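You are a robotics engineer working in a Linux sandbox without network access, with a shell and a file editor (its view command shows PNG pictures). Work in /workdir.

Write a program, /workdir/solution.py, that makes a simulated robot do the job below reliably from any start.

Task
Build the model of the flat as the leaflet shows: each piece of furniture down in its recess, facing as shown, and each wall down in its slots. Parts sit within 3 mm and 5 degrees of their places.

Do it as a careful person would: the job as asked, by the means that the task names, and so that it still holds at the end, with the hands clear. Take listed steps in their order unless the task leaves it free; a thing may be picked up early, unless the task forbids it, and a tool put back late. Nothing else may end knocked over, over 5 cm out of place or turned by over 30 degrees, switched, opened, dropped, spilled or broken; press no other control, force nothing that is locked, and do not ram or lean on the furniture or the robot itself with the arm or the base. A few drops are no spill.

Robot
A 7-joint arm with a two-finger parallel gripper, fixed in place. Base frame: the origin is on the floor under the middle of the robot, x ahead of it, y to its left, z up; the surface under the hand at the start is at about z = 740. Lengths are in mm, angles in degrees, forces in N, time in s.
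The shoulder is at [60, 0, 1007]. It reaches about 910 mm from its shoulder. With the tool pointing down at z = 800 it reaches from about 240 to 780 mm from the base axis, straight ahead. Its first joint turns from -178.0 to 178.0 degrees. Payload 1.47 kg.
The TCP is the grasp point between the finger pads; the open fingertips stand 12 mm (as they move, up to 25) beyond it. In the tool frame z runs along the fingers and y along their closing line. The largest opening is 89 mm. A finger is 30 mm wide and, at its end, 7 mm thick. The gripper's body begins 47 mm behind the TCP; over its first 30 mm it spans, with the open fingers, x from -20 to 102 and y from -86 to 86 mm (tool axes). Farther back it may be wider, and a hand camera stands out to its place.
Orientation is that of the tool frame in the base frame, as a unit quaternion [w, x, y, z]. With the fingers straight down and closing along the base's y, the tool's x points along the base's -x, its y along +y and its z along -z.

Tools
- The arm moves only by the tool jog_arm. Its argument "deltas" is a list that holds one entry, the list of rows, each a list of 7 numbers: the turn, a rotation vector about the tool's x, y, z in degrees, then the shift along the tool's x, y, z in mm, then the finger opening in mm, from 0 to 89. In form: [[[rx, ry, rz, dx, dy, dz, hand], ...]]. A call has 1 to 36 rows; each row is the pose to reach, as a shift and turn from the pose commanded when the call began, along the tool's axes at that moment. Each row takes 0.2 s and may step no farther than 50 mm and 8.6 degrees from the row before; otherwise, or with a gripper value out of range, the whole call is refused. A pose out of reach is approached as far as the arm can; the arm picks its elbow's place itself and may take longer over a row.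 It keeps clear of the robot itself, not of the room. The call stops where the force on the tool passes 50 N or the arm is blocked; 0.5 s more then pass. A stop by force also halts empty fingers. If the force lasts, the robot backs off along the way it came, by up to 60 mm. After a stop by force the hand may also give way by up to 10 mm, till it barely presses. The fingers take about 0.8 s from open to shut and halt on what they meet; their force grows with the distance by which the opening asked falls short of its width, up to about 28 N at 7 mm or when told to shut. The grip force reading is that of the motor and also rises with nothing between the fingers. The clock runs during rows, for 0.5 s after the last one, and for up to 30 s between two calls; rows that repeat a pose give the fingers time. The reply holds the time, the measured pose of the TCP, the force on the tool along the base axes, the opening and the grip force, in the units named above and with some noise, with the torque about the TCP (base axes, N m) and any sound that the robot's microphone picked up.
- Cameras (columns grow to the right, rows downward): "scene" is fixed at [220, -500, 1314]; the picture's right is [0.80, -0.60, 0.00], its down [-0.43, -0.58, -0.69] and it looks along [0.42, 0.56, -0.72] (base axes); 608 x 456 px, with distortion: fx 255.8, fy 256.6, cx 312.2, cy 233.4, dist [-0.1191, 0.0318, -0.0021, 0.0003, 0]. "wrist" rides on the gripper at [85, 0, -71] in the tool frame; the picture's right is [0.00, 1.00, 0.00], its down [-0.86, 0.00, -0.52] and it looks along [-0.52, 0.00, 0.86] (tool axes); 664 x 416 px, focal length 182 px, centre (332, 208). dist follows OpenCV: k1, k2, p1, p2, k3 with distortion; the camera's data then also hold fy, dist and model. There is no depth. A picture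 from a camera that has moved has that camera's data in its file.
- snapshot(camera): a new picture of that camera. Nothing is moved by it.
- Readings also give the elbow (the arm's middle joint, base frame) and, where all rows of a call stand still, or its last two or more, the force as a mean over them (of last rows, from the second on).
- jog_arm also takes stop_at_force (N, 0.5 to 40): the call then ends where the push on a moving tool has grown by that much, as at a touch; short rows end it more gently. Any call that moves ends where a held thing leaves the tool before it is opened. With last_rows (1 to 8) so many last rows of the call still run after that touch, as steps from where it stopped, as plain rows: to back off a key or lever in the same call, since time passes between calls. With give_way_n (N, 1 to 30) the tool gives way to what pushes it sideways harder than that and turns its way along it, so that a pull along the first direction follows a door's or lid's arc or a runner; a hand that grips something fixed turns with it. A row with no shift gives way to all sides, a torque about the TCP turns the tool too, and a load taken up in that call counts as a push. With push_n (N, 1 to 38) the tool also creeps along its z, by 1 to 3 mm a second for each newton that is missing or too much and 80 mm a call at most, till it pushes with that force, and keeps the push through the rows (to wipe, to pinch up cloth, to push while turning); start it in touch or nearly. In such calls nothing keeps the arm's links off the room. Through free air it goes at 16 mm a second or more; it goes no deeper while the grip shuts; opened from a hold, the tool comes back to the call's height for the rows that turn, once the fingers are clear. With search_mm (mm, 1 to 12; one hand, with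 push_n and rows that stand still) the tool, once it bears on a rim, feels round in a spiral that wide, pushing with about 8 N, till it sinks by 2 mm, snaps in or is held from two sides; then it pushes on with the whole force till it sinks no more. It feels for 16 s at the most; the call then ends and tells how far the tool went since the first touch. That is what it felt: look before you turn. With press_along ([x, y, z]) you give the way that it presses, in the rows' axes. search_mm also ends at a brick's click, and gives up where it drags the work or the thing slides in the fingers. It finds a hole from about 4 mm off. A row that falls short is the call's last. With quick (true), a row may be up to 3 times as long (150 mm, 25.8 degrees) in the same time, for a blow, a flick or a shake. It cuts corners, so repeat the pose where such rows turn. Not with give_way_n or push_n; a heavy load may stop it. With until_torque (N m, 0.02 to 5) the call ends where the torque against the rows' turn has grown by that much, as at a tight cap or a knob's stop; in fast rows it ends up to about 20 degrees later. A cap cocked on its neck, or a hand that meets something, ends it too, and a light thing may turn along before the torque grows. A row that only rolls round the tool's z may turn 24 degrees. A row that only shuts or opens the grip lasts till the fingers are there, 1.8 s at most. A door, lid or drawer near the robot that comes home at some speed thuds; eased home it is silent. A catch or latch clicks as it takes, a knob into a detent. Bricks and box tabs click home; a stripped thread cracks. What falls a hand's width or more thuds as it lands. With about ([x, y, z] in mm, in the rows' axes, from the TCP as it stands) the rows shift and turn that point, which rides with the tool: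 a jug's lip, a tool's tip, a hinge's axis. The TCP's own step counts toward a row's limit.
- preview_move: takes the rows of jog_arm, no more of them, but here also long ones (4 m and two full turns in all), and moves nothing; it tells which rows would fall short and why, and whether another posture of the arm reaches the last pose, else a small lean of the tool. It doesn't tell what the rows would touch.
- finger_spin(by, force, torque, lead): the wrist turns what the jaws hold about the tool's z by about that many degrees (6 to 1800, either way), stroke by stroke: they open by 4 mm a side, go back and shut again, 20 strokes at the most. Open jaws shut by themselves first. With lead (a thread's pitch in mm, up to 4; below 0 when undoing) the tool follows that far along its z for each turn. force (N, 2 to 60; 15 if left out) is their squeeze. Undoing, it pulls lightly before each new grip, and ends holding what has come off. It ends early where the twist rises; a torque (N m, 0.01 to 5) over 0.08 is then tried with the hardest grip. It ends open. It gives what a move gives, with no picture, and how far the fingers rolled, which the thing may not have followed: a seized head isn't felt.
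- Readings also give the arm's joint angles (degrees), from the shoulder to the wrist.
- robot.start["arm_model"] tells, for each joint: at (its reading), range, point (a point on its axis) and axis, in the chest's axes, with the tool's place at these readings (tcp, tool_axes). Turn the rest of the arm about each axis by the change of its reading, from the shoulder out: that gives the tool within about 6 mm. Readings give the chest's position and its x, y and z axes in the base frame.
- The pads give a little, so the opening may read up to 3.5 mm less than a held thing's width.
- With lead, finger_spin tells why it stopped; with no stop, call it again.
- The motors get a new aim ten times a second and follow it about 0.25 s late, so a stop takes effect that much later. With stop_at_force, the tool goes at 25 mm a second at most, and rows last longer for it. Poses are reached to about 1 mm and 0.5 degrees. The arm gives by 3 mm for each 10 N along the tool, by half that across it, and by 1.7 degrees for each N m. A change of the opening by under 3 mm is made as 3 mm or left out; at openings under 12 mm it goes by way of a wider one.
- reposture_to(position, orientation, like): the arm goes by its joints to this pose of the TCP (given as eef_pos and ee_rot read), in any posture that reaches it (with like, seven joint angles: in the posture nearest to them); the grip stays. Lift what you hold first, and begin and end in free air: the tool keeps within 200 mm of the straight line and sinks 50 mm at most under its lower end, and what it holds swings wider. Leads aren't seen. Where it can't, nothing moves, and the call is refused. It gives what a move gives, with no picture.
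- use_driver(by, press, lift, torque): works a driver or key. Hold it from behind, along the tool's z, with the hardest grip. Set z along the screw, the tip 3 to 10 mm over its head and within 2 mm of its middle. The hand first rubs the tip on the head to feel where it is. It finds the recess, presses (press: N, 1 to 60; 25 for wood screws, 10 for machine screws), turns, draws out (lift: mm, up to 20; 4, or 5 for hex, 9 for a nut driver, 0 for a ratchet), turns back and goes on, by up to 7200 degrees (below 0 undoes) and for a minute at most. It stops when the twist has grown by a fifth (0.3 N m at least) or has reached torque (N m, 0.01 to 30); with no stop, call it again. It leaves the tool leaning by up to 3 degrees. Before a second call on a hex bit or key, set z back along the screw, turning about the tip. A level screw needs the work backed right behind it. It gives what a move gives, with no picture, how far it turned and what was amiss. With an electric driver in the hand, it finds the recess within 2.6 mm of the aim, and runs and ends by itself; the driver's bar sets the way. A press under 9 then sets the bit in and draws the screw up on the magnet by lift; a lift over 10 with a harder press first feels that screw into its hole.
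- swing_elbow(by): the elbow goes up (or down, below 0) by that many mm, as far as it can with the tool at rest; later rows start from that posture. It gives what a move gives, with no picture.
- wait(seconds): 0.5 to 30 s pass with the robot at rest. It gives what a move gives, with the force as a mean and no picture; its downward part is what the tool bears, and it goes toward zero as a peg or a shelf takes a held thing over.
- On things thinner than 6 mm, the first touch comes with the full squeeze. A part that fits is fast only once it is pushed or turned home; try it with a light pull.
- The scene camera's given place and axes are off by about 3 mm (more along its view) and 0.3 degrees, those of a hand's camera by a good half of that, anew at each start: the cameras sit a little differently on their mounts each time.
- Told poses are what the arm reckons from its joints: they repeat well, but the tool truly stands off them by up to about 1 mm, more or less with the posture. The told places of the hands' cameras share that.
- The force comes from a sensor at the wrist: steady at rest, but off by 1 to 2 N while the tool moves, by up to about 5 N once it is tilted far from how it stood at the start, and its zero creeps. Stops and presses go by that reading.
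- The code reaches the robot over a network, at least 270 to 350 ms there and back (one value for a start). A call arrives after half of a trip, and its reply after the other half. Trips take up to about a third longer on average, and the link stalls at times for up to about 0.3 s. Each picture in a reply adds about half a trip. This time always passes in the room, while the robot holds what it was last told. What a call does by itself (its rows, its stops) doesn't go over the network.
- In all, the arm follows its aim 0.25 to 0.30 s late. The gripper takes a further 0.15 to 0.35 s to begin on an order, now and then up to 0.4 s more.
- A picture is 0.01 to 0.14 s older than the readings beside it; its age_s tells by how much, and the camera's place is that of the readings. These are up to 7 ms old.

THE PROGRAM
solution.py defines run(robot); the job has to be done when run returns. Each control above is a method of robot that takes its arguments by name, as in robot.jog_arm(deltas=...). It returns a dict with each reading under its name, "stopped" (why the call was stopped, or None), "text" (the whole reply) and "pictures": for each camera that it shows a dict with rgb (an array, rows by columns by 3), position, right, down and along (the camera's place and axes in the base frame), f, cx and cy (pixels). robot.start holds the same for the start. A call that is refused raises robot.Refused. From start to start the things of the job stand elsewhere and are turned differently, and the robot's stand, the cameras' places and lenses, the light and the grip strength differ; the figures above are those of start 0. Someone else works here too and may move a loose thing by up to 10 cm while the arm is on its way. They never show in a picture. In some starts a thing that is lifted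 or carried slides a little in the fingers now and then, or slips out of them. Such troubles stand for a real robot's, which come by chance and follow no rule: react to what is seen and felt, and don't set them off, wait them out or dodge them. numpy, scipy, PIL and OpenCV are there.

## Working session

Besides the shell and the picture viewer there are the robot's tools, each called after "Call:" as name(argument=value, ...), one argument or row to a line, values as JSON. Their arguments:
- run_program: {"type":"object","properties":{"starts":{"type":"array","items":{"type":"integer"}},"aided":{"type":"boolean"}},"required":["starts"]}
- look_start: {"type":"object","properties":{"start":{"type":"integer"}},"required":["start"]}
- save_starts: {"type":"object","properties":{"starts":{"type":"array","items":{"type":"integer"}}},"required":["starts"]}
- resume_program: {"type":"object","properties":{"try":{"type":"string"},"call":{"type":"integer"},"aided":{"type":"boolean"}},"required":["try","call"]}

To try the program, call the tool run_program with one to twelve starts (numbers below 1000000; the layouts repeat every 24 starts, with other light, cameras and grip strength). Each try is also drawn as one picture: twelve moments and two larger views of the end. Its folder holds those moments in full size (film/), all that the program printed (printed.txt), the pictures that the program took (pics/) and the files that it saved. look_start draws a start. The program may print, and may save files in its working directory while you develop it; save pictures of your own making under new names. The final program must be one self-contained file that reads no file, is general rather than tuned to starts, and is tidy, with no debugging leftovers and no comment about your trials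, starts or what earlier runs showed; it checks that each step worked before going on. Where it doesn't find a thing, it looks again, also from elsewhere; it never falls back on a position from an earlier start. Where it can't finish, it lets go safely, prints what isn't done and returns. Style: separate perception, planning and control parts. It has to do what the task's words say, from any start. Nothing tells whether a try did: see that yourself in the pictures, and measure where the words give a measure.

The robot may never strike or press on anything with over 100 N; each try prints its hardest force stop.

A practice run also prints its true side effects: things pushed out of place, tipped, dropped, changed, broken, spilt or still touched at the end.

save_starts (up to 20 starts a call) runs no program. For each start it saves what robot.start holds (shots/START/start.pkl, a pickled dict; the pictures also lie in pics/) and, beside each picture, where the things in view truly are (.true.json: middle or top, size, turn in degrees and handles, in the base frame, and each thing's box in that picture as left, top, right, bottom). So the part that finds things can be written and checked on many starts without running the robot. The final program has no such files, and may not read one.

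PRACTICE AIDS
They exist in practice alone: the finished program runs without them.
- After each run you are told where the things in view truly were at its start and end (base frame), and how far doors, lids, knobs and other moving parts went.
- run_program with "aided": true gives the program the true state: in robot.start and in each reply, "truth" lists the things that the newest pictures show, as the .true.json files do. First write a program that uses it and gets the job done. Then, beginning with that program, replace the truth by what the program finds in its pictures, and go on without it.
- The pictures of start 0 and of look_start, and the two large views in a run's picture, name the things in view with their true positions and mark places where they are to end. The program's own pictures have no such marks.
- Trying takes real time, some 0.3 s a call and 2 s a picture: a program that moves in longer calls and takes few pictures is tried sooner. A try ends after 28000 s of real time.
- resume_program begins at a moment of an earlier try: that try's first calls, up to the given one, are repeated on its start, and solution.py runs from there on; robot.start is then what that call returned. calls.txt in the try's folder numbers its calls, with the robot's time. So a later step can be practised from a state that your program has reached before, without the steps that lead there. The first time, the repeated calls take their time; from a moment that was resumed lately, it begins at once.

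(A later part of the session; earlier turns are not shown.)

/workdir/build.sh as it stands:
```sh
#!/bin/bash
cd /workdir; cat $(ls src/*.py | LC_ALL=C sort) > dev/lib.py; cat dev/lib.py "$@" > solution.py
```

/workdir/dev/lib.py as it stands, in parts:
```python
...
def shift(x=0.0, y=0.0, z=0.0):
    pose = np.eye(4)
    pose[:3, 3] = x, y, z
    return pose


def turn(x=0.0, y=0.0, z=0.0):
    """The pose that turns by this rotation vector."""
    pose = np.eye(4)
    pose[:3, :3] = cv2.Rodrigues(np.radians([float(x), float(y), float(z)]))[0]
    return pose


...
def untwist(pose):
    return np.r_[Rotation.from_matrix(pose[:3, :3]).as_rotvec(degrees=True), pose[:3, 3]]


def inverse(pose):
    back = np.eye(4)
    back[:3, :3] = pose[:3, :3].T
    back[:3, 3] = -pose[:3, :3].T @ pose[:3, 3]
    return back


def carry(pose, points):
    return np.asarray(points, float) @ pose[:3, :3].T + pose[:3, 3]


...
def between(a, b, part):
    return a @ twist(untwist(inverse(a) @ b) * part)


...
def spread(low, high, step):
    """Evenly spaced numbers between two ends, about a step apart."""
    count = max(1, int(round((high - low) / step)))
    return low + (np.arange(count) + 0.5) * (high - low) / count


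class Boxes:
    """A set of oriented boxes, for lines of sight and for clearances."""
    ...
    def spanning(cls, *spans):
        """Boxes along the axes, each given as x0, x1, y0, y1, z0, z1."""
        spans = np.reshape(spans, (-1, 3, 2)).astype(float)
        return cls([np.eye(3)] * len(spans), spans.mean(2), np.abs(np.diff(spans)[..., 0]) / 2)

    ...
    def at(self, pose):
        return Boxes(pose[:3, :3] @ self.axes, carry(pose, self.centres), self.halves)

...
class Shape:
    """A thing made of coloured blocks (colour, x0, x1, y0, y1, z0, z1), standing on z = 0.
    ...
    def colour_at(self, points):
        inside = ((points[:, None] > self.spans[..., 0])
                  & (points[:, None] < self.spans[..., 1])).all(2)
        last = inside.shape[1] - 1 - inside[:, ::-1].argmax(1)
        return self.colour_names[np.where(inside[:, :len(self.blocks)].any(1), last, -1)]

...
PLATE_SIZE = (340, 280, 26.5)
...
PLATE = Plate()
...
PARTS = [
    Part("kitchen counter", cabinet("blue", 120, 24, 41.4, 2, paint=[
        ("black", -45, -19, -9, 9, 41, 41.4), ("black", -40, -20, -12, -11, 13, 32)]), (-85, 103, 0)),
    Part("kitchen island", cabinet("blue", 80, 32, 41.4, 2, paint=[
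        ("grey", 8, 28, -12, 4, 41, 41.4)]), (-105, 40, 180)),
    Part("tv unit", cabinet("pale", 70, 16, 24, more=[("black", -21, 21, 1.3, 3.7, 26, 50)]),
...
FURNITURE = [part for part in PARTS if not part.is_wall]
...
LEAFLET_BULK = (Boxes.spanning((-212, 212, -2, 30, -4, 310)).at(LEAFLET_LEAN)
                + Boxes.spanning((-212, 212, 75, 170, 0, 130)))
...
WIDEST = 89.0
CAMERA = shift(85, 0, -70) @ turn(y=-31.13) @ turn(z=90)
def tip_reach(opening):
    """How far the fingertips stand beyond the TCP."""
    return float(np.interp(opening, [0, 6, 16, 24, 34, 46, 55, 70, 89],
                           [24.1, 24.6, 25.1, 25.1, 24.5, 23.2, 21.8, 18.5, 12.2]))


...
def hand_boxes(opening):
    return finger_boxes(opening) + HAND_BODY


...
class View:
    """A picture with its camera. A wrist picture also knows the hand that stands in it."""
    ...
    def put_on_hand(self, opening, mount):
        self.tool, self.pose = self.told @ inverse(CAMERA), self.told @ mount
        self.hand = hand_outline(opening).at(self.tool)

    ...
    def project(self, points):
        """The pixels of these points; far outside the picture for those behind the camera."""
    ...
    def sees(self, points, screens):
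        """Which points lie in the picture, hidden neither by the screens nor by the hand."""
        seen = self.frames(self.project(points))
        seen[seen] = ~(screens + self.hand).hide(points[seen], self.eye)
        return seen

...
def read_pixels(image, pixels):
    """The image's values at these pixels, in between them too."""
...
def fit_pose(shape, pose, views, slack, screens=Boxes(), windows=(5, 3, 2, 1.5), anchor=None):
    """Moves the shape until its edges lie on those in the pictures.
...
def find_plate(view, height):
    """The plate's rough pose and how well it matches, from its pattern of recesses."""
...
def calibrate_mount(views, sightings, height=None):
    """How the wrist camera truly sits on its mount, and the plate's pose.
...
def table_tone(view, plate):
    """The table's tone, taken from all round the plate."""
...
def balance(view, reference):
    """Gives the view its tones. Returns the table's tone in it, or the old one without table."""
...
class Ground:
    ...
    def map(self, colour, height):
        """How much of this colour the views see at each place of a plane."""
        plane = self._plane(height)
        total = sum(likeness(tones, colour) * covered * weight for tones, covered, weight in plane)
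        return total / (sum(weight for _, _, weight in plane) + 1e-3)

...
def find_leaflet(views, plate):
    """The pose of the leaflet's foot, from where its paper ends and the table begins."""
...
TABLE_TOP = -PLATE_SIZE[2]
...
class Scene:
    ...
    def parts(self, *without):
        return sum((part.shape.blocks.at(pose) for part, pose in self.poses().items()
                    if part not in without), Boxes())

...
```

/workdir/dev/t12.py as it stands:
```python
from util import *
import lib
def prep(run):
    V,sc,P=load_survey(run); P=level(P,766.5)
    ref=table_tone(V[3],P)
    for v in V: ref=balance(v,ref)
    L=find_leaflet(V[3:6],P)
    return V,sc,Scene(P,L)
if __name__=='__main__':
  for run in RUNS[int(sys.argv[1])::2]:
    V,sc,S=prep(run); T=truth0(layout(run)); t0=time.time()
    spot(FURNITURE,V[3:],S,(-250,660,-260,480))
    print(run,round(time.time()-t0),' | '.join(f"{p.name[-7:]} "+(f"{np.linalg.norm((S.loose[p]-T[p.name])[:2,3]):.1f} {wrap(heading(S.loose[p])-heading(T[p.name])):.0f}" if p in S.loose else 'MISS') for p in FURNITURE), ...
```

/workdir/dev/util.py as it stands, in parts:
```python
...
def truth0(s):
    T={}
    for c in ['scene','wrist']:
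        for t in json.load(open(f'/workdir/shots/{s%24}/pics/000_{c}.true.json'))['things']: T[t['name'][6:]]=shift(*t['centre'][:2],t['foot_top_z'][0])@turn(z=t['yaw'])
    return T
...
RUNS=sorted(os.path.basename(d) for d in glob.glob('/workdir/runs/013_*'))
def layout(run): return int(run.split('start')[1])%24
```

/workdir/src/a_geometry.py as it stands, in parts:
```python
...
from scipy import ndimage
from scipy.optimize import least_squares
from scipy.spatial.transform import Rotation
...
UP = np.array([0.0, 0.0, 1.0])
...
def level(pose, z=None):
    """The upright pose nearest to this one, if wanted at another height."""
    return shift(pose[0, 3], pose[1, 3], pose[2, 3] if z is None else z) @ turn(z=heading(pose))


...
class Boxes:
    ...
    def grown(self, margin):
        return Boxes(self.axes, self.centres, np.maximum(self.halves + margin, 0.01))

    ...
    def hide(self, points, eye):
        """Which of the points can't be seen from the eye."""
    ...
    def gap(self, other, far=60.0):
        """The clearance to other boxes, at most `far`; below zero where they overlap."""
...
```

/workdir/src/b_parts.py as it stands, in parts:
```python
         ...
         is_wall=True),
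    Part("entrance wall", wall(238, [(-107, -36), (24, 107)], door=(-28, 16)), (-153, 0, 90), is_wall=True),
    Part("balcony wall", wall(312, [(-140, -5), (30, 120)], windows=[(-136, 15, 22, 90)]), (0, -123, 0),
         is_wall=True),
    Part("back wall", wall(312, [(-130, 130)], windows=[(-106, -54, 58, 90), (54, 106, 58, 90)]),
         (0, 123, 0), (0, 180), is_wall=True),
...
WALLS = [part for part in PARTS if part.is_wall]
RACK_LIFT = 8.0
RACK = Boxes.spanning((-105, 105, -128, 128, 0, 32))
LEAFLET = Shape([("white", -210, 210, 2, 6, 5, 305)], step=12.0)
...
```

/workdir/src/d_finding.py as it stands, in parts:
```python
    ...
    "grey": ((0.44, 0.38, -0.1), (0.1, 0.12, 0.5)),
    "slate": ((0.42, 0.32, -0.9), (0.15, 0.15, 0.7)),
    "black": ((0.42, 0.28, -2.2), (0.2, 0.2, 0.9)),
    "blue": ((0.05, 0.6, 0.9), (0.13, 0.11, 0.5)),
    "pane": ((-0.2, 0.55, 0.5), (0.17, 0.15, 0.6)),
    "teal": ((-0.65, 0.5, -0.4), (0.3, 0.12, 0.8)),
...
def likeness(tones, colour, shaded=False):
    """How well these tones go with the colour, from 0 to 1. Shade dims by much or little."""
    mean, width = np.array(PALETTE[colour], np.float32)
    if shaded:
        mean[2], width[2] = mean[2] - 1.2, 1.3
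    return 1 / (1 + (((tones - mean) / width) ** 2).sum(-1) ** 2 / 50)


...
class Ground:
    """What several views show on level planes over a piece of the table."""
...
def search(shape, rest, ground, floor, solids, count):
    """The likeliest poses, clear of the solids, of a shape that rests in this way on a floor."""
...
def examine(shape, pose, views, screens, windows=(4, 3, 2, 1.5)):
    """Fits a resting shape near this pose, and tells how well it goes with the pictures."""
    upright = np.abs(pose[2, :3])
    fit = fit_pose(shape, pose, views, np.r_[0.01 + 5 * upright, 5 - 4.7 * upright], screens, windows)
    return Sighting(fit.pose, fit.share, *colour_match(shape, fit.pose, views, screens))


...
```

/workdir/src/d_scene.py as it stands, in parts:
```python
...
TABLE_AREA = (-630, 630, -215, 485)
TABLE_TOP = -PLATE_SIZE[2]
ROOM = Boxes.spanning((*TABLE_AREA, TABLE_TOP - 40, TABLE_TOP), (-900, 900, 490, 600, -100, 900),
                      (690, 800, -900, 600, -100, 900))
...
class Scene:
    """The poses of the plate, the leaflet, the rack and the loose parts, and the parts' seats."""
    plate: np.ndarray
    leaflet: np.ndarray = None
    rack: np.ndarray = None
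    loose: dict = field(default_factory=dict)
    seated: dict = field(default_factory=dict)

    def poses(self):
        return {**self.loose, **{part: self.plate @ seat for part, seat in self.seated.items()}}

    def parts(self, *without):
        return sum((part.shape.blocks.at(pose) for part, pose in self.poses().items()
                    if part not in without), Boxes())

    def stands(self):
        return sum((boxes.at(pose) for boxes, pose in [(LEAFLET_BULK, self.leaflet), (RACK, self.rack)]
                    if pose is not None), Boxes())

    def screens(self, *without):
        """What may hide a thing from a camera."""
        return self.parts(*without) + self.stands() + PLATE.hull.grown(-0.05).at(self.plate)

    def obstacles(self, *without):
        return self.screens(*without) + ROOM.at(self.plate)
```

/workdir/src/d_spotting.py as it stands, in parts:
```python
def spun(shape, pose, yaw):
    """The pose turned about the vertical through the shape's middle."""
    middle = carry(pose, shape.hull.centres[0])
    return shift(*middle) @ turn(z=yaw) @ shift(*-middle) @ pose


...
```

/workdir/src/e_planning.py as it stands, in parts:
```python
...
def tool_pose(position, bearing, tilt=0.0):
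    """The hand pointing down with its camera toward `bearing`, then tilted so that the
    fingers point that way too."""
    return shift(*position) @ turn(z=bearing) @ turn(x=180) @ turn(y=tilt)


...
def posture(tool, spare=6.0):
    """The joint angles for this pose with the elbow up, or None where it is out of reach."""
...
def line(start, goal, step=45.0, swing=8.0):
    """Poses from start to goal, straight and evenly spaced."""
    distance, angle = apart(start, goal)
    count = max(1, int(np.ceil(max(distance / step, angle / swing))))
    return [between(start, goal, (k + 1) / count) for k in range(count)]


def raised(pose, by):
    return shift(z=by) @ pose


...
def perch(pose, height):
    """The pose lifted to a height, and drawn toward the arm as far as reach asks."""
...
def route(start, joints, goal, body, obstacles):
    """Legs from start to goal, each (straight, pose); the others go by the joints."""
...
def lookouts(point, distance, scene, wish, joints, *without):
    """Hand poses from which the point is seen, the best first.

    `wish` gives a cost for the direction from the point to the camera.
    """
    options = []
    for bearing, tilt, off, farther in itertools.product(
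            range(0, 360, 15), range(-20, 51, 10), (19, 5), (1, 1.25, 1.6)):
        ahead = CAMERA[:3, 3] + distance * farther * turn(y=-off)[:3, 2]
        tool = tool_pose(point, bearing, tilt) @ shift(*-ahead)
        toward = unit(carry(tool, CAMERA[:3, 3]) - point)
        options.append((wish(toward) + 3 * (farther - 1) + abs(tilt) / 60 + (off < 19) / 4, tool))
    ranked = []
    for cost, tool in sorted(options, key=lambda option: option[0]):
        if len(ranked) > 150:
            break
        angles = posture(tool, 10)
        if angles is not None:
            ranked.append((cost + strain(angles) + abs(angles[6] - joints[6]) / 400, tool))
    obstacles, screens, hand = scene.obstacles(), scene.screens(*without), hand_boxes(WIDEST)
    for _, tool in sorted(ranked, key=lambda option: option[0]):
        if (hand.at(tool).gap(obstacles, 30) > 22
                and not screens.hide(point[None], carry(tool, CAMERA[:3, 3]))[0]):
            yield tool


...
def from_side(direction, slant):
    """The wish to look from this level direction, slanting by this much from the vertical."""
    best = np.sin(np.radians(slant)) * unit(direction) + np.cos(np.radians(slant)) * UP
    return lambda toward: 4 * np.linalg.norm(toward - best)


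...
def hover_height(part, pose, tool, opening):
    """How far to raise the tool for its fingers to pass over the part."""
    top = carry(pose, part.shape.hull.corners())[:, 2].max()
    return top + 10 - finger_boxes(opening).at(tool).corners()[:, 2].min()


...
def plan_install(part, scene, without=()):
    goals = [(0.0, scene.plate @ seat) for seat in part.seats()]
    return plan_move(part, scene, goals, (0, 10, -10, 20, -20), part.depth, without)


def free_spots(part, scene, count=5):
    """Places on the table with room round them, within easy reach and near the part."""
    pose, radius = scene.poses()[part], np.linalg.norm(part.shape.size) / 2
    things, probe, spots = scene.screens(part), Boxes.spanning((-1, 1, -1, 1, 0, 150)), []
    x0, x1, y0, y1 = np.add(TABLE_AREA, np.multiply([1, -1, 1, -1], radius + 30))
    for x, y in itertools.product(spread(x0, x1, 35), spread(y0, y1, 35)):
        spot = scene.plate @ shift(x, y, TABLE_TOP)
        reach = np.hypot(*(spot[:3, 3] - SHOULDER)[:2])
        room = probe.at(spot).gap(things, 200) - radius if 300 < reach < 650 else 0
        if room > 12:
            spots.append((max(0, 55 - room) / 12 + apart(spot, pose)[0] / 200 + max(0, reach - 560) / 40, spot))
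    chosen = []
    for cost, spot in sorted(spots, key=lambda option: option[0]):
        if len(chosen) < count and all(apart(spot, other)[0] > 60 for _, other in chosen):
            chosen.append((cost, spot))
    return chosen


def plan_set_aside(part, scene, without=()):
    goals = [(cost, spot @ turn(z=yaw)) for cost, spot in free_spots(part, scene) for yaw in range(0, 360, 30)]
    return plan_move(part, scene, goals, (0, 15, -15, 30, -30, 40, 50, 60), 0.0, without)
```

View /workdir/dev/m1.png

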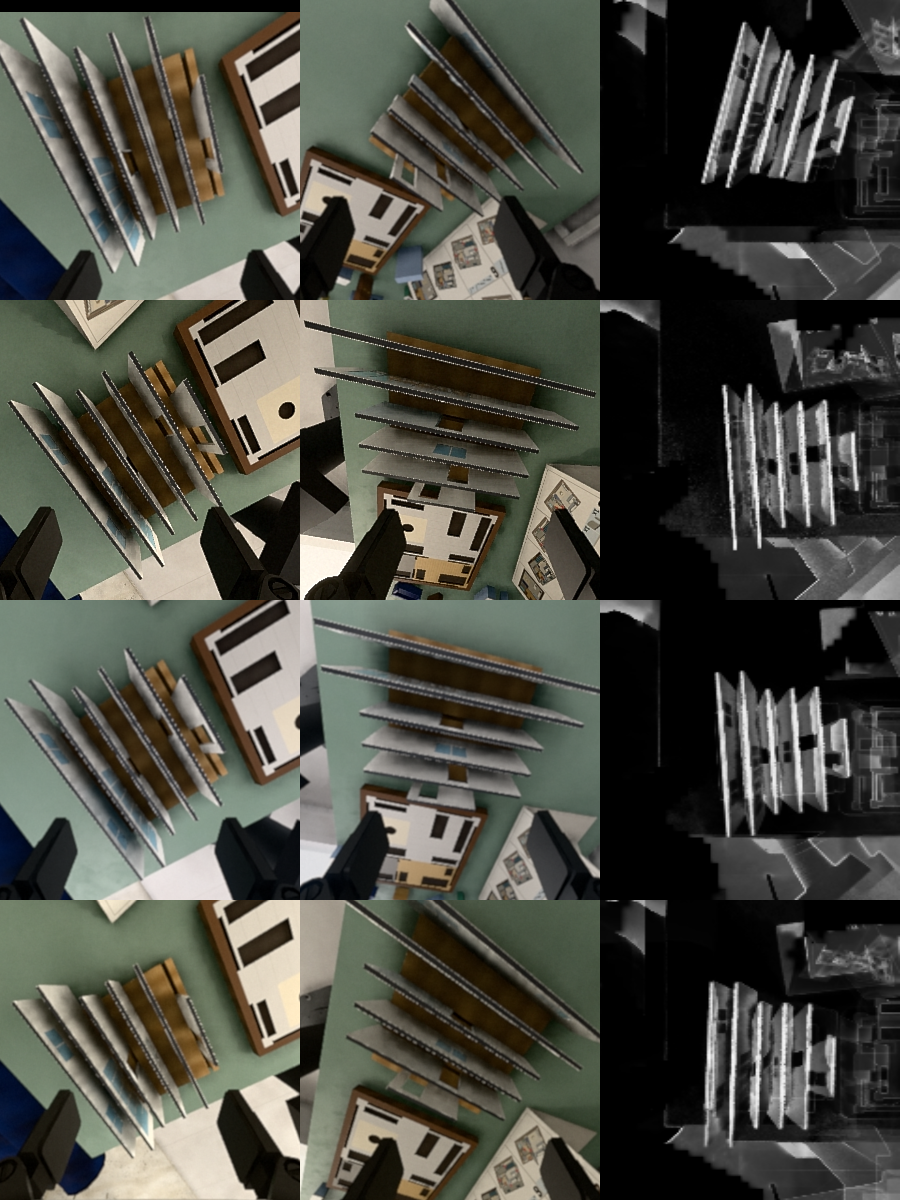

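```bash
cd /workdir; python - <<'E'
s=open('src/d_finding.py').read()
s=s.replace('"pane": ((-0.2, 0.55, 0.5), (0.17, 0.15, 0.6))','"pane": ((0.0, 0.38, 0.8), (0.11, 0.1, 0.6))')
s=s.replace('"slate": ((0.42, 0.32, -0.9), (0.15, 0.15, 0.7))','"slate": ((0.36, 0.26, -1.0), (0.13, 0.13, 0.5))')
open('src/d_finding.py','w').write(s)
s=open('src/b_parts.py').read()
s=s.replace('''RACK = Boxes.spanning((-105, 105, -128, 128, 0, 32))''','''RACK_ROWS = [(110, 100), (238, 60), (238, 20), (238, -20), (312, -60), (312, -100)]
RACK = Boxes.spanning((-105, 105, -128, 128, 0, 32))''')
open('src/b_parts.py','w').write(s)
E
cat >> src/d_spotting.py <<'E'


def find_rack(views, scene, area, rows):
    """The pose of the rack, from the tops of the walls in those of its rows that are full."""
    tops = Shape([("slate", -length / 2, length / 2, y - 3, y + 3, 99, 100) for length, y in rows], step=3.0)
    screens = scene.parts(*WALLS) + PLATE.hull.at(scene.plate)
    ground = Ground(views, scene.plate, area, screens)
    sightings = [examine(tops, pose, views, screens, (6, 4, 3, 2, 1.5))
                 for pose in search(tops, np.eye(4), ground, TABLE_TOP + RACK_LIFT, screens, 3)]
    return max(sightings, key=lambda sighting: sighting.score, default=None)


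def openings_match(part, pose, views, screens):
    """How well a wall's doors and windows are where the pictures show them."""
    x, z = np.meshgrid(spread(part.shape.low[0] + 3, part.shape.high[0] - 3, 3), spread(30, 86, 4))
    points = np.c_[x.ravel(), 0 * x.ravel(), z.ravel()]
    colours, total, weight = part.shape.colour_at(points), 0.0, 1e-6
    for view in views:
        eye = carry(inverse(pose), view.eye)
        face = carry(pose, points + [0, 3 * np.sign(eye[1]), 0])
        seen = view.sees(face, screens)
        if seen.any():
            tones = read_pixels(view.tones, view.project(face[seen]))
            white, pane = likeness(tones, "white", True), likeness(tones, "pane", True)
            area = abs(eye[1]) / np.linalg.norm(eye - points[seen], axis=1) ** 3 * 1e5
            total += area @ np.select([colours[seen] == "pane", colours[seen] == ""],
                                      [pane - white, 1 - pane - 2 * white], 0)
            weight += area.sum()
    return total / weight
E
./build.sh; cat > dev/t14.py <<'E'
from t12 import *
for run in RUNS[int(sys.argv[1])::2]:
    V,sc,S=prep(run); T=truth0(layout(run)); T['balcony wall']=between(T['entrance wall'],T['back wall'],.5); t0=time.time()
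    r=find_rack(V[:6],S,(-660,660,-260,480),RACK_ROWS)
    out=f"{run} {time.time()-t0:.0f}s {r.edges:.2f} {r.colours:.2f} {untwist(inverse(between(T['side wall'],T['entrance wall'],.5))@r.pose)[2:]} {untwist(inverse(T['side wall'])@T['long inner wall'])[2:]}"
    for k,(l,y) in enumerate(RACK_ROWS):
        others=sum((Boxes.spanning((-a/2,a/2,b-3,b+3,0,100)) for a,b in RACK_ROWS if b!=y),Boxes()).at(r.pose)
        out+='\n    '+' '.join(f"{p.name[:4]}{f}:{100*openings_match(p,r.pose@shift(0,y)@turn(z=f),V[:6],others):.0f}" for p in WALLS if p.shape.size[0]==l for f in (0,180)[:3-len(p.turns)])
    print(out.replace('\n    ',' | '),flush=True)
E
export OMP_NUM_THREADS=1; (python dev/t14.py 0 & python dev/t14.py 1; wait)
```

```text
013_start26 2s 0.81 0.77 [-179.78    0.8    -0.44   -0.33] [  0.     0.01 -40.36   0.  ] | shor0:-28 shor180:5 | long0:-10 long180:7 side0:-5 entr0:1 entr180:-5 | long0:-2 long180:-5 side0:3 entr0:-3 entr180:-1 | long0:2 long180:-6 side0:-3 entr0:3 entr180:7 | balc0:-29 balc180:3 back0:-8 | balc0:-19 balc180:-17 back0:11
013_start25 2s 0.67 0.87 [179.64   1.33  -1.    -0.17] [  0.    -0.07 -40.5    0.  ] | shor0:-31 shor180:-0 | long0:-11 long180:3 side0:-6 entr0:-0 entr180:-6 | long0:-12 long180:-12 side0:0 entr0:-15 entr180:-15 | long0:2 long180:-9 side0:-5 entr0:-2 entr180:3 | balc0:-20 balc180:28 back0:-2 | balc0:-14 balc180:-7 back0:9
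013_start31 2s 0.67 0.86 [-179.49    1.48   -0.43    0.71] [  0.     0.01 -40.36   0.  ] | shor0:-40 shor180:1 | long0:-12 long180:7 side0:-5 entr0:1 entr180:-7 | long0:-8 long180:-9 side0:6 entr0:-10 entr180:-8 | long0:4 long180:-8 side0:-4 entr0:2 entr180:8 | balc0:-26 balc180:13 back0:-4 | balc0:-12 balc180:8 back0:9
013_start35 2s 0.77 0.79 [-179.62    0.49    1.02   -1.23] [  0.     0.4  -40.01   0.  ] | shor0:-35 shor180:-3 | long0:-7 long180:5 side0:-5 entr0:1 entr180:-3 | long0:-9 long180:-9 side0:4 entr0:-12 entr180:-11 | long0:2 long180:-5 side0:-4 entr0:2 entr180:5 | balc0:-22 balc180:19 back0:-4 | balc0:-18 balc180:-14 back0:6
013_start41 2s 0.67 0.85 [179.92   1.08  -0.49   0.46] [  0.    -0.61 -40.22   0.  ] | shor0:-35 shor180:4 | long0:-14 long180:6 side0:-5 entr0:1 entr180:-7 | long0:-4 long180:-7 side0:4 entr0:-7 entr180:-4 | long0:4 long180:-7 side0:-4 entr0:1 entr180:6 | balc0:-28 balc180:5 back0:-6 | balc0:-13 balc180:-5 back0:12
013_start44 2s 0.85 0.73 [-179.91   -0.65   -0.91   -0.06] [  0.    -0.55 -40.49   0.  ] | shor0:-30 shor180:19 | long0:-12 long180:5 side0:-6 entr0:-0 entr180:-7 | long0:-4 long180:-3 side0:4 entr0:-3 entr180:-4 | long0:2 long180:-4 side0:-3 entr0:3 entr180:5 | balc0:-21 balc180:8 back0:-4 | balc0:-10 balc180:-3 back0:11
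013_start45 2s 0.73 0.83 [-179.81   -0.68   -0.66   -0.22] [  0.    -0.4  -40.25   0.  ] | shor0:-32 shor180:17 | long0:-8 long180:6 side0:-5 entr0:1 entr180:-5 | long0:-7 long180:-7 side0:5 entr0:-8 entr180:-9 | long0:5 long180:-5 side0:-3 entr0:4 entr180:9 | balc0:-23 balc180:3 back0:-6 | balc0:-12 balc180:-2 back0:10
013_start46 2s 0.83 0.55 [-179.29   -0.16    0.61   -0.41] [  0.     0.79 -40.22   0.  ] | shor0:-33 shor180:16 | long0:-12 long180:6 side0:-6 entr0:-1 entr180:-8 | long0:-5 long180:-5 side0:3 entr0:-4 entr180:-4 | long0:4 long180:-5 side0:-3 entr0:3 entr180:8 | balc0:-20 balc180:20 back0:-0 | balc0:-7 balc180:11 back0:7
```

```bash
cd /workdir; cat >> src/d_spotting.py <<'E'


def sort_walls(walls, rack, rows, views):
    """Which of the walls stands in which row of the rack, and which way round."""
    boards = [Boxes.spanning((-length / 2, length / 2, y - 3, y + 3, 0, 100)).at(rack) for length, y in rows]
    matches, poses = np.full((len(rows), len(walls)), -9.0), {}
    for (i, (length, y)), (j, part) in itertools.product(enumerate(rows), enumerate(walls)):
        if part.shape.size[0] == length:
            others = sum(boards[:i] + boards[i + 1:], Boxes())
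            ways = [rack @ shift(y=y) @ turn(z=yaw) for yaw in (0, 180)]
            matches[i, j], poses[i, j] = max(((openings_match(part, pose, views, others), pose) for pose in ways),
                                             key=lambda option: option[0])
    return {walls[j]: poses[i, j] for i, j in zip(*linear_sum_assignment(-matches))}


def handles_show(part, pose, view):
    """How clearly the brass handles show on the long face that is turned to the camera."""
    side = np.sign(carry(inverse(pose), view.eye)[1])
    x, z = np.meshgrid(spread(-3, 3, 1), spread(-6, 6, 0.5))
    contrasts = []
    for across, up in part.handles:
        points = carry(pose, np.stack([across + x, np.full_like(x, side * (part.shape.high[1] + 1)), up + z], -1))
        if view.sees(points.reshape(-1, 3), Boxes()).all():
            light = read_pixels(view.light, view.project(points)).mean(1)
            warmth = (light[:, 0] + light[:, 1] - 2 * light[:, 2]) / np.median(light.sum(1))
            contrasts.append(warmth[6:-6].max() - np.median(warmth))
    return np.mean(contrasts) if contrasts else None


class Assembly:
    """The edges of the plate together with those of the parts that are seated in it."""

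    def __init__(self, seated):
        parts = sum((part.shape.blocks.at(seat) for part, seat in seated.items()), Boxes())
        self.blocks = PLATE.blocks + parts
        bare = ~parts.grown(1.5).hide(PLATE.edge_points, 1e5 * UP)
        edges = [(PLATE.edge_points[bare], PLATE.edge_ways[bare], PLATE.edge_light[bare])]
        for part, seat in seated.items():
            points = carry(seat, part.shape.edge_points)
            firm = (points[:, 2] > -0.1) & (points[:, 2] < (1 if part.is_wall else 45))
            edges.append((points[firm], part.shape.edge_ways[firm] @ seat[:3, :3].T, 0 * points[firm]))
        self.edge_points, self.edge_ways, self.edge_light = map(np.concatenate, zip(*edges))
E
sed -i 's/^from scipy.optimize import least_squares/from scipy.optimize import least_squares, linear_sum_assignment/' src/a_geometry.py
cat > src/f_control.py <<'E'


# ======================================================================================
# Control
# ======================================================================================

class Arm:
    """The arm's controls, in terms of poses in the base frame."""

    def __init__(self, robot):
        self.robot = robot
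        self.mount, self.offsets = np.eye(4), []
        self._note(robot.start)
        self.aim, self.ask = self.pose, self.opening

    def _note(self, reply):
        w, x, y, z = reply["ee_rot"]
        self.pose = shift(*reply["eef_pos"])
        self.pose[:3, :3] = Rotation.from_quat([x, y, z, w]).as_matrix()
        self.opening, self.force = reply["opening"], np.array(reply["force"], float)
        self.torque = np.array(reply["torque"], float)
        self.joints = np.array(reply["joint angles"], float)
        self.stopped, self.text = reply["stopped"], reply["text"]

    def _aim_after_stop(self, path):
        """A touch leaves the aim on the path, as far along as the tool got."""
        if "row's line" not in self.text:
            return self.pose
        fine = [pose for a, b in zip(path, path[1:]) for pose in [a] + line(a, b, 0.1, 0.1)]
        return min(fine, key=lambda pose: np.linalg.norm((pose - self.pose)[:3, 3]))

    def follow(self, poses, **guards):
        """Runs through closely spaced poses. Tells whether it got to the last one."""
        for first in range(0, len(poses), 18):
            path = poses[first:first + 18]
            rows = [[*map(float, untwist(inverse(self.aim) @ pose)), float(self.ask)] for pose in path]
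            self._note(self.robot.jog_arm(deltas=[rows], **guards))
            if self.stopped:
                self.aim = self._aim_after_stop([self.aim] + path)
                return False
            self.aim = path[-1]
        return True

    def go(self, goal, step=30.0, **guards):
        return self.follow(line(self.aim, goal, step, 6.0) + [goal], **guards)

    def rest(self, rows=2):
        return self.follow([self.aim] * rows)

    def set_opening(self, opening):
        self.ask = float(np.clip(opening, 0, WIDEST))
        return self.rest(3)

    def reposture(self, goal):
        """Goes to the pose by the joints, elbow up."""
        x, y, z, w = map(float, Rotation.from_matrix(goal[:3, :3]).as_quat())
        try:
            self._note(self.robot.reposture_to(
                position=[float(v) for v in goal[:3, 3]], orientation=[w, x, y, z],
                like=[float(angle) for angle in posture(goal, -50)]))
        except self.robot.Refused as refusal:
            self.stopped = str(refusal)
            return False
        self.aim = self.pose if self.stopped else goal
        return not self.stopped and self.rest(1)

    def look(self, camera="wrist"):
        picture = self.robot.snapshot(camera=camera)["pictures"][camera]
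        if camera == "scene":
            return View(picture)
        return self._wrist_view(picture)

    def _wrist_view(self, picture):
        """The camera's told place is tied to the hand's, so that both tell of the same room."""
        self.offsets.append(np.array(picture["position"]) - carry(self.pose, CAMERA[:3, 3]))
        view = View(dict(picture, position=picture["position"] - np.median(self.offsets, axis=0)))
        view.put_on_hand(self.opening, self.mount)
        return view
E
cat > src/g_job.py <<'E'


# ======================================================================================
# The job: getting about and looking
# ======================================================================================

SURFACE_HEIGHT = 740.0
SURVEY_SPOTS = [(-330, 30), (-330, -60), (90, 200), (290, 130), (480, 130), (480, -100), (290, -100), (100, -150)]
FURTHER_SPOTS = [(400, 330), (-500, -100), (-500, 150), (-330, 300), (-100, -170), (-80, 190), (560, 20), (380, 20)]


def log(*words):
    print(*[np.round(w, 2) if isinstance(w, (float, np.ndarray)) else w for w in words])


class Trouble(Exception):
    """A step didn't work."""


class Scout:
    """Moves the hand about the table and keeps the scene up to date."""

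    def __init__(self, arm):
        self.arm, self.scene, self.tone = arm, None, None
        self.held, self.in_hand = None, None

    def body(self):
        hand = hand_boxes(self.arm.opening)
        return hand if self.held is None else hand + self.held.shape.blocks.at(self.in_hand)

    def travel(self, goal, more=Boxes()):
        """Tells whether there was a way to the goal."""
        arm = self.arm
        legs = route(arm.aim, arm.joints, goal, self.body(), self.scene.obstacles() + more)
        for straight, pose in legs or []:
            if not (arm.go(pose) if straight else arm.reposture(pose)):
                raise Trouble(f"the arm stopped on its way: {arm.stopped}")
        return legs is not None

    def look(self):
        view = self.arm.look()
        self.tone = balance(view, self.tone)
        return view

    def look_at(self, point, distance, wish, *without):
        """A view of the point, or None where there is no place to look from."""
        unsure = self.scene.unsure()
        for tool in itertools.islice(lookouts(point, distance, self.scene, wish, self.arm.joints, *without), 8):
            if self.travel(tool, unsure):
                return self.look()
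        return None

    def look_down_on(self, spots, distance=290):
        views = [self.look_at(carry(self.scene.plate, [x, y, 0]), distance, from_above) for x, y in spots]
        return [view for view in views if view is not None]

    def find_the_plate(self):
        height = SURFACE_HEIGHT - TABLE_TOP
        for camera, swing in [("scene", 0), ("wrist", 0), ("scene", 50), ("wrist", -50), ("wrist", -50)]:
            if swing:
                self.arm.reposture(turn(z=swing) @ self.arm.aim)
            view = self.arm.look(camera)
            match, plate = find_plate(view, height)
            if match > 0.65:
                self.tone = table_tone(view, plate)
                balance(view, self.tone)
                self.scene = Scene(plate, find_leaflet([view], plate))
                return
        raise Trouble("the plate isn't to be seen")

    def feel_the_plate(self):
        """The height of the plate's top, from a touch with the shut fingers."""
        spot = carry(self.scene.plate, [-30, 0, tip_reach(0)])
        tool = tool_pose(spot, np.degrees(np.arctan2(spot[1], spot[0])))
        self.arm.set_opening(0)
        if not self.travel(raised(tool, 70)):
            return None
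        touched = not self.arm.go(raised(tool, -10), stop_at_force=3)
        height = self.arm.pose[2, 3] - tip_reach(0)
        self.arm.go(raised(tool, 70))
        self.arm.set_opening(WIDEST)
        return height if touched else None

    def calibrate(self):
        """Looks at the plate from all round, for its pose and for the camera's on the hand."""
        scene, views = self.scene, []
        for yaw, slant, distance in [(180, 25, 270), (250, 30, 230), (290, 10, 280), (0, 25, 260), (90, 10, 230)]:
            wish = from_side((scene.plate @ turn(z=yaw))[:3, 0], slant)
            views.append(self.look_at(scene.plate[:3, 3], distance, wish))
        views = [view for view in views if view is not None]
        self.tone = np.median([table_tone(view, scene.plate) for view in views], axis=0)
        for view in views:
            self.tone = balance(view, self.tone)
        scene.plate = fit_pose(PLATE, scene.plate, views, [0.01, 0.01, 3, 8, 8, 0.01], windows=(8, 6, 4, 2)).pose
        scene.leaflet = find_leaflet(views, scene.plate)
        fits = [(view, fit_pose(PLATE, scene.plate, [view], [1, 1, 1, 5, 5, 5])) for view in views]
        fits = [(view, fit) for view, fit in fits if fit.count > 200 and fit.share > 0.7]
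        if len(fits) < 2:
            raise Trouble("the plate doesn't look as the leaflet shows")
        height = self.feel_the_plate()
        self.arm.mount, scene.plate = calibrate_mount(
            [view for view, _ in fits], [inverse(view.pose) @ fit.pose for view, fit in fits], height)
        log("mount", untwist(self.arm.mount), len(fits), "felt", height, "plate", untwist(scene.plate)[2:],
            "leaflet", untwist(inverse(scene.plate) @ scene.leaflet)[2:5])
        for view in views:
            view.pose = view.told @ self.arm.mount
        return views

    def survey(self):
        self.find_the_plate()
        scene, views = self.scene, self.calibrate()
        for spots in (SURVEY_SPOTS, FURTHER_SPOTS):
            if len(scene.loose) < len(PARTS):
                views += self.look_down_on(spots)
                if scene.rack is None:
                    self.note_the_rack(views, WHOLE_TABLE)
                spot(FURNITURE, views, scene, WHOLE_TABLE)
        scene.surveyed = True
        log("found", len(scene.loose))

    def note_the_rack(self, views, area):
        scene = self.scene
        sighting = find_rack(views, scene, area, RACK_ROWS)
        if sighting is not None and sighting.score > 0.55:
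            scene.rack = sighting.pose @ shift(z=-RACK_LIFT) @ turn(z=90)
            scene.loose.update(sort_walls(WALLS, sighting.pose, RACK_ROWS, views))

    def seek(self, part, near):
        """Looks for a part that isn't where it was."""
        scene, views = self.scene, []
        scene.loose.pop(part, None)
        x, y, _ = carry(inverse(scene.plate), near)
        for spots, area in [([(x, y), (x + 60, y - 60)], (x - 190, x + 190, y - 190, y + 190)),
                            (SURVEY_SPOTS, WHOLE_TABLE), (FURTHER_SPOTS, WHOLE_TABLE)]:
            views += self.look_down_on(spots, 250)
            spot([part], views, scene, area)
            if part in scene.loose:
                log("  found again", part.name, untwist(scene.loose[part]))
                return
        raise Trouble(f"the {part.name} isn't to be found")

    def check_facing(self, part):
        """Tells the front of a plain cabinet by its handles."""
        pose, shows = self.scene.loose[part], {}
        for side in (-1, 1):
            view = self.look_at(carry(pose, [0, side * part.shape.high[1], part.handles[0][1]]), 170,
                                from_side(side * pose[:3, 1], 50), part)
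            if view is None:
                continue
            sighting = examine(part.shape, pose, [view], self.scene.screens(part))
            if sighting.score < 0.55:
                raise Trouble(f"the {part.name} isn't where it was")
            shown = handles_show(part, sighting.pose, view)
            if shown is not None:
                shows[np.sign(carry(inverse(pose), view.eye)[1])] = shown
        log("  handles", {int(k): round(float(v), 2) for k, v in shows.items()})
        if shows.get(1, HANDLE_CONTRAST) > shows.get(-1, HANDLE_CONTRAST):
            self.scene.loose[part] = spun(part.shape, pose, 180)


HANDLE_CONTRAST = 0.1


# ======================================================================================
# The job: handling the parts
# ======================================================================================

class Builder(Scout):
    """Takes the parts one by one and seats them."""

    def sight(self, part, views):
        """Fits a loose part to fresh views."""
        scene = self.scene
        sighting = examine(part.shape, scene.loose[part], views, scene.screens(part))
        log("  sight", untwist(inverse(scene.loose[part]) @ sighting.pose)[2:], sighting.edges, sighting.colours)
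        if sighting.score < 0.55:
            self.seek(part, scene.loose[part][:3, 3])
            raise Trouble(f"the {part.name} wasn't where it had been")
        scene.loose[part] = sighting.pose

    def pick(self, move):
        arm, scene, part = self.arm, self.scene, move.part
        rise = hover_height(part, scene.loose[part], scene.loose[part] @ move.grip, move.opening)
        low = raised(scene.loose[part] @ move.grip, rise)
        arm.set_opening(WIDEST)
        high = perch(low, scene.plate[2, 3] + 125)
        if high is None or not self.travel(high, scene.unsure()):
            raise Trouble(f"there is no way to the {part.name}")
        views = [self.look()]
        self.sight(part, views)
        arm.set_opening(move.opening)
        if not arm.go(raised(scene.loose[part] @ move.grip, rise), stop_at_force=4):
            raise Trouble(f"the hand met something over the {part.name}")
        views.append(self.look())
        self.sight(part, views[1:])
        if not arm.go(scene.loose[part] @ move.grip, stop_at_force=4):
            raise Trouble(f"the hand met something at the {part.name}")
        arm.set_opening(move.width - 9)
        log("  grip", arm.opening, "of", move.width, arm.force)
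        if not -4 < arm.opening - move.width < 2:
            raise Trouble(f"the fingers missed the {part.name}")
        view = self.look()
        fit = fit_pose(part.shape, scene.loose[part], [view], [0.01, 0.01, 2, 2, 2, 0.01], scene.screens(part), (3, 2, 1.5))
        log("  gripped", untwist(inverse(scene.loose[part]) @ fit.pose)[2:5], fit.count, fit.share)
        del scene.loose[part]
        self.held, self.in_hand = part, inverse(view.tool) @ fit.pose
        self.check_hold(view, "ref")
        if not arm.go(raised(arm.aim, 45), step=12):
            raise Trouble(f"lifting the {part.name} failed: {arm.stopped}")

    def check_hold(self, view, word):
        closing = np.abs(self.in_hand[1, :3])
        pose = view.tool @ self.in_hand
        fit = fit_pose(self.held.shape, pose, [view], np.r_[0.05 + 5 * closing, 5 - 4.9 * closing],
                       self.scene.screens(), (4, 3, 2, 1.5))
        log("  hold", word, untwist(inverse(pose) @ fit.pose), fit.count, fit.share, self.arm.opening, self.arm.force)

    def local_plate(self, view):
        scene = self.scene
        screens = scene.stands() + self.held.shape.blocks.at(view.tool @ self.in_hand)
        fit = fit_pose(Assembly(scene.seated), scene.plate, [view], [0.02, 0.02, 1, 2, 2, 1], screens, (4, 3, 2, 1.5))
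        log("  plate", untwist(inverse(scene.plate) @ fit.pose), fit.count, fit.share)
        return fit.pose

    def let_go(self, move):
        self.arm.set_opening(move.width + 7)
        self.held = None
        self.arm.go(raised(self.arm.aim, 50), step=12)

    def seat(self, move):
        arm, scene, part = self.arm, self.scene, move.part
        seat = inverse(scene.plate) @ move.goal
        side, height = way_in(part, seat, scene)

        def tool(plate, up, aside=(0, 0)):
            return plate @ shift(*aside, part.depth + up) @ seat @ inverse(self.in_hand)

        if not self.travel(tool(scene.plate, height, side)):
            raise Trouble(f"there is no way to the {part.name}'s place")
        view = self.look()
        self.check_hold(view, "high")
        plate = self.local_plate(view)
        if not (arm.go(tool(plate, height, side)) and arm.go(tool(plate, 5, side), stop_at_force=5)):
            log("  met something", arm.force, untwist(inverse(tool(plate, 0)) @ arm.pose))
        for attempt in range(4):
            view = self.look()
            self.check_hold(view, "low")
            plate = self.local_plate(view)
            arm.go(tool(plate, 3), step=3)
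            before = untwist(inverse(plate @ seat) @ arm.pose @ self.in_hand)
            arm.go(tool(plate, -part.depth - 6), step=4, stop_at_force=12)
            off = untwist(inverse(plate @ seat) @ arm.pose @ self.in_hand)
            log("  insert", before, "->", off, arm.force, arm.torque)
            if off[5] < 2.5:
                break
            arm.go(tool(plate, 5), step=4)
        self.let_go(move)
        scene.seated[part] = seat
        view = self.look()
        fit = fit_pose(part.shape, plate @ seat, [view], [1, 1, 1, 2, 2, 3], scene.screens(part), (4, 3, 2, 1.5))
        log("  seated", untwist(inverse(plate @ seat) @ fit.pose), fit.count, fit.share)

    def put_down(self, move):
        arm, part = self.arm, move.part
        tool = move.goal @ inverse(self.in_hand)
        if not self.travel(raised(tool, 45)):
            raise Trouble(f"there is no way to put the {part.name} down")
        arm.go(raised(tool, -6), stop_at_force=4)
        self.scene.loose[part] = level(arm.pose @ self.in_hand, move.goal[2, 3])
        self.let_go(move)

    def install(self, part):
        scene = self.scene
        if part not in scene.loose:
            self.seek(part, scene.plate[:3, 3])
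        if part.handles:
            self.check_facing(part)
        move = plan_install(part, scene)
        if move is None:
            move = plan_set_aside(part, scene)
            if move is None:
                raise Trouble(f"the {part.name} can't be reached")
            self.pick(move)
            self.put_down(move)
            return
        self.pick(move)
        self.seat(move)

    def back_off(self):
        if self.held is not None:
            raise SystemError("holding")
        self.arm.set_opening(self.arm.opening + 8)
        self.arm.go(raised(self.arm.aim, max(0, self.scene.plate[2, 3] + 110 - self.arm.aim[2, 3])), step=15)

    def build(self):
        self.survey()
        for part in PARTS:
            for _ in range(4):
                if part in self.scene.seated:
                    break
                log(part.name)
                try:
                    self.install(part)
                except Trouble as trouble:
                    print("TROUBLE", trouble)
                    self.back_off()


def run(robot):
    np.set_printoptions(precision=2, suppress=True, linewidth=200)
    Builder(Arm(robot)).build()
E
python - <<'E'
s=open('src/d_scene.py').read()
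s=s.replace("TABLE_TOP = -PLATE_SIZE[2]\n","WHOLE_TABLE = (-660, 660, -260, 480)\nTABLE_TOP = -PLATE_SIZE[2]\n")
s=s.replace("    seated: dict = field(default_factory=dict)\n","    seated: dict = field(default_factory=dict)\n    surveyed: bool = False\n")
s+='''
    def unsure(self):
        """Where things may stand that haven't been seen yet, or have been moved since."""
        if not self.surveyed:
            return (Boxes.spanning((*TABLE_AREA, TABLE_TOP, TABLE_TOP + 110)).at(self.plate)
                    + LEAFLET_BULK.grown(15).at(self.leaflet))
        spans = [np.c_[pose[:3, 3] - [110, 110, 0], pose[:3, 3] + [110, 110, part.shape.size[2] - 12]]
                 for part, pose in self.loose.items() if not part.is_wall]
        return Boxes.spanning(*spans)
'''
open('src/d_scene.py','w').write(s)
s=open('src/e_planning.py').read()
s=s.replace("obstacles, screens, hand = scene.obstacles(), scene.screens(*without), hand_boxes(WIDEST)","obstacles, screens, hand = scene.obstacles() + scene.unsure(), scene.screens(*without), hand_boxes(WIDEST)")
s=s.replace('''def free_spots(''','''def way_in(part, seat, scene):
    """How far to the side a part comes down to keep off its neighbours, and from what height."""
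    others = scene.parts(part).at(inverse(scene.plate))
    body = part.shape.hull.at(raised(seat, part.depth + 3))
    side = min(itertools.product((0, -1.5, 1.5, -3, 3), repeat=2),
               key=lambda xy: 0.1 * np.hypot(*xy) - body.at(shift(*xy)).gap(others, 3.5))
    height = next(up for up in range(30, 200, 10) if body.at(shift(*side, up)).gap(others, 30) > 22)
    return side, height


def free_spots(''')
open('src/e_planning.py','w').write(s)
E
./build.sh; python -c "import solution"
```

```text
(no output)
```

Call:
run_program(
  starts=[0],
)

```text
start 0: the program ran to its end; ended at 979 s after 598 calls; force stops 3, the hardest at 64 N; side effects: none; picture: runs/015_start0/film.png
truly, at the start (base frame, mm): model sofa middle [384.0, -235.0, 757.0], turned 16.0 degrees; model coffee table middle [380.0, -438.0, 751.0], turned 80.0 degrees; model tv unit middle [509.0, -488.0, 765.0], turned -95.0 degrees; model bed middle [377.0, -352.0, 760.0], turned 98.0 degrees; model bathtub middle [337.0, -87.0, 754.0], turned -92.0 degrees; model washstand middle [735.0, -418.0, 760.0], turned -16.0 degrees; model desk middle [652.0, -309.0, 765.0], turned -7.0 degrees; model kitchen island middle [557.0, -232.0, 761.0], turned -33.0 degrees; model kitchen counter middle [550.0, -329.0, 761.0], turned -161.0 degrees; model larder middle [753.0, -214.0, 783.0], turned -98.0 degrees; model wardrobe middle [720.0, -327.0, 781.0], turned 29.0 degrees; model long inner wall middle [580.0, 299.0, 798.0], turned 5.0 degrees; model short inner wall middle [583.0, 259.0, 798.0], turned 5.0 degrees; model entrance wall middle [573.0, 378.0, 798.0], turned 5.0 degrees; model side wall middle [577.0, 338.0, 798.0], turned 5.0 degrees; model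 back wall middle [567.0, 458.0, 798.0], turned 5.0 degrees
truly, at the end (base frame, mm): model sofa middle [449.0, -9.0, 778.0], turned 180.0 degrees; model coffee table middle [449.0, 65.0, 773.0], turned 80.0 degrees; model tv unit middle [443.0, 137.0, 786.0], turned 0.0 degrees; model bed middle [594.0, -122.0, 781.0], turned -90.0 degrees; model bathtub middle [436.0, -129.0, 775.0], turned 0.0 degrees; model washstand middle [413.0, -63.0, 783.0], turned 90.0 degrees; model desk middle [623.0, -64.0, 787.0], turned -90.0 degrees; model kitchen island middle [559.0, 105.0, 782.0], turned 90.0 degrees; model kitchen counter middle [622.0, 85.0, 782.0], turned -90.0 degrees; model larder middle [599.0, -14.0, 804.0], turned 180.0 degrees; model wardrobe middle [524.0, -120.0, 789.0], turned 88.0 degrees; model long inner wall middle [503.0, 152.0, 817.0], turned -179.0 degrees; model short inner wall middle [440.0, -148.0, 822.0], turned 93.0 degrees; model entrance wall middle [537.0, -225.0, 743.0], turned -3.0 degrees; model side wall middle [506.0, -49.0, 814.0], turned 180.0 degrees; model back wall middle [641.0, -13.0, 812.0], turned -90.0 degrees
.01  0.01  0.01  3.11] 88 0.99 6.1 [-0.1 -0.2 -1.3]
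  plate [ 0.    0.   -0.15 -0.4   0.61  1.26] 945 0.75
  insert [ 0.07 -1.32 -0.47  3.8   5.6  39.85] -> [-0.01 -1.4  -0.48  4.13  6.06 38.72] [-0.3  0.1 -0.3] [-0.11  0.   -0.03]
  hold low [-0.    0.11  0.   -0.    0.   -0.28] 92 0.0 6.1 [-5.1 -5.1 32.5]
  plate [ 0.   -0.   -0.25 -0.81  0.75  0.99] 780 0.6
  insert [ 0.72 -2.12 -0.05  5.63  7.36 37.74] -> [ 1.12 -2.53 -0.62  6.29 10.8  37.46] [ 0.1 -0.8  0.5] [0.04 0.08 0.01]
  hold low [-0.    0.01  0.   -0.    0.    0.08] 92 0.08 6.1 [ 0.4 -7.7 29.4]
  plate [ 0.   -0.   -0.2  -0.63  0.91  1.01] 815 0.58
  insert [ 1.85 -2.45 -0.42  5.89 11.31 37.2 ] -> [ 1.61 -2.69 -0.59  5.68 12.49 37.48] [-0.6 -0.7  0.7] [-0.19  0.06 -0.09]
  hold low [-0. -0.  0. -0.  0.  0.] 92 0.02 6.1 [ 0.1 -0.1 -1.2]
  plate [ 0.   -0.   -0.25 -0.54  0.92  1.25] 811 0.6
  insert [ 1.61 -2.53 -0.37  6.23 12.61 37.22] -> [ 1.61 -2.52 -0.53  6.33 13.29 36.72] [-0.1 -0.3 -0.2] [-0.08  0.02  0.  ]
  seated [-0.49 -0.01  0.21 -0.   -0.5   0.07] 231 0.51
back wall
  sight [ 0.16  0.11  0.42 -0.03] 0.75 0.64
  sight [-0.08 -0.    0.   -0.04] 0.8 0.51
  grip 6.1 of 6.0 [-0.3 -0.2 -0.4]
  gripped [-0.04  0.   -0.02] 92 0.79
  hold ref [ 0.03 -0.23  0.03  0.02 -0.05 -3.23] 92 1.0 6.1 [-0.3 -0.2 -0.4]
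  hold high [ 0.02 -0.22  0.02  0.02 -0.03 -3.85] 92 0.98 6.1 [-0.1 -0.2 -1.3]
  plate [-0.   -0.   -0.04 -0.58  0.41  1.54] 1009 0.68
  hold low [ 0.02 -0.58  0.02 -0.01 -0.03 -3.64] 92 1.0 6.1 [-0.1 -0.3 -1.4]
  plate [-0.    0.    0.13 -0.66  0.53  1.48] 622 0.59
  insert [-0.18 -0.04 -0.03  0.62  0.26 14.54] -> [-0.1   0.85  0.06 -0.15 -0.67  4.47] [-0.7 -0.3  0. ] [ 0.05  0.04 -0.04]
  hold low [ 0.03  1.2   0.02  0.02 -0.05 -1.95] 88 1.0 6.1 [-0.2 -0.3 -1.3]
  plate [-0.   -0.    0.19 -0.42  0.76  1.26] 625 0.63
  insert [-0.1   0.85 -0.01 -0.03 -0.34 14.99] -> [ 0.39  0.85 -0.17 -0.83  0.08  4.89] [-0.7 -0.3  0. ] [0.01 0.06 0.01]
  hold low [ 0.03  1.21  0.02  0.04 -0.06 -1.81] 88 1.0 6.1 [-0.3 -0.2 -1.5]
  plate [-0.    0.    0.2  -0.63  0.87  1.37] 627 0.59
  insert [ 0.3   0.77 -0.17 -0.11 -0.64 15.02] -> [ 0.71  0.85 -0.17 -0.45 -0.37  4.59] [-0.9 -0.2  0. ] [0.03 0.07 0.01]
  hold low [ 0.03  1.18  0.02  0.04 -0.06 -1.86] 88 1.0 6.1 [-0.3 -0.4 -1.5]
  plate [-0.    0.    0.13 -0.47  0.76  1.48] 628 0.62
  insert [ 0.63  0.77 -0.1   0.1  -0.62 15.22] -> [ 0.71  0.85 -0.1  -0.33 -0.19  4.48] [-1.2 -0.1  0.1] [0.   0.09 0.  ]
  seated [ 0.09  0.4  -0.2   0.01  0.04 -0.63] 279 0.9
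```

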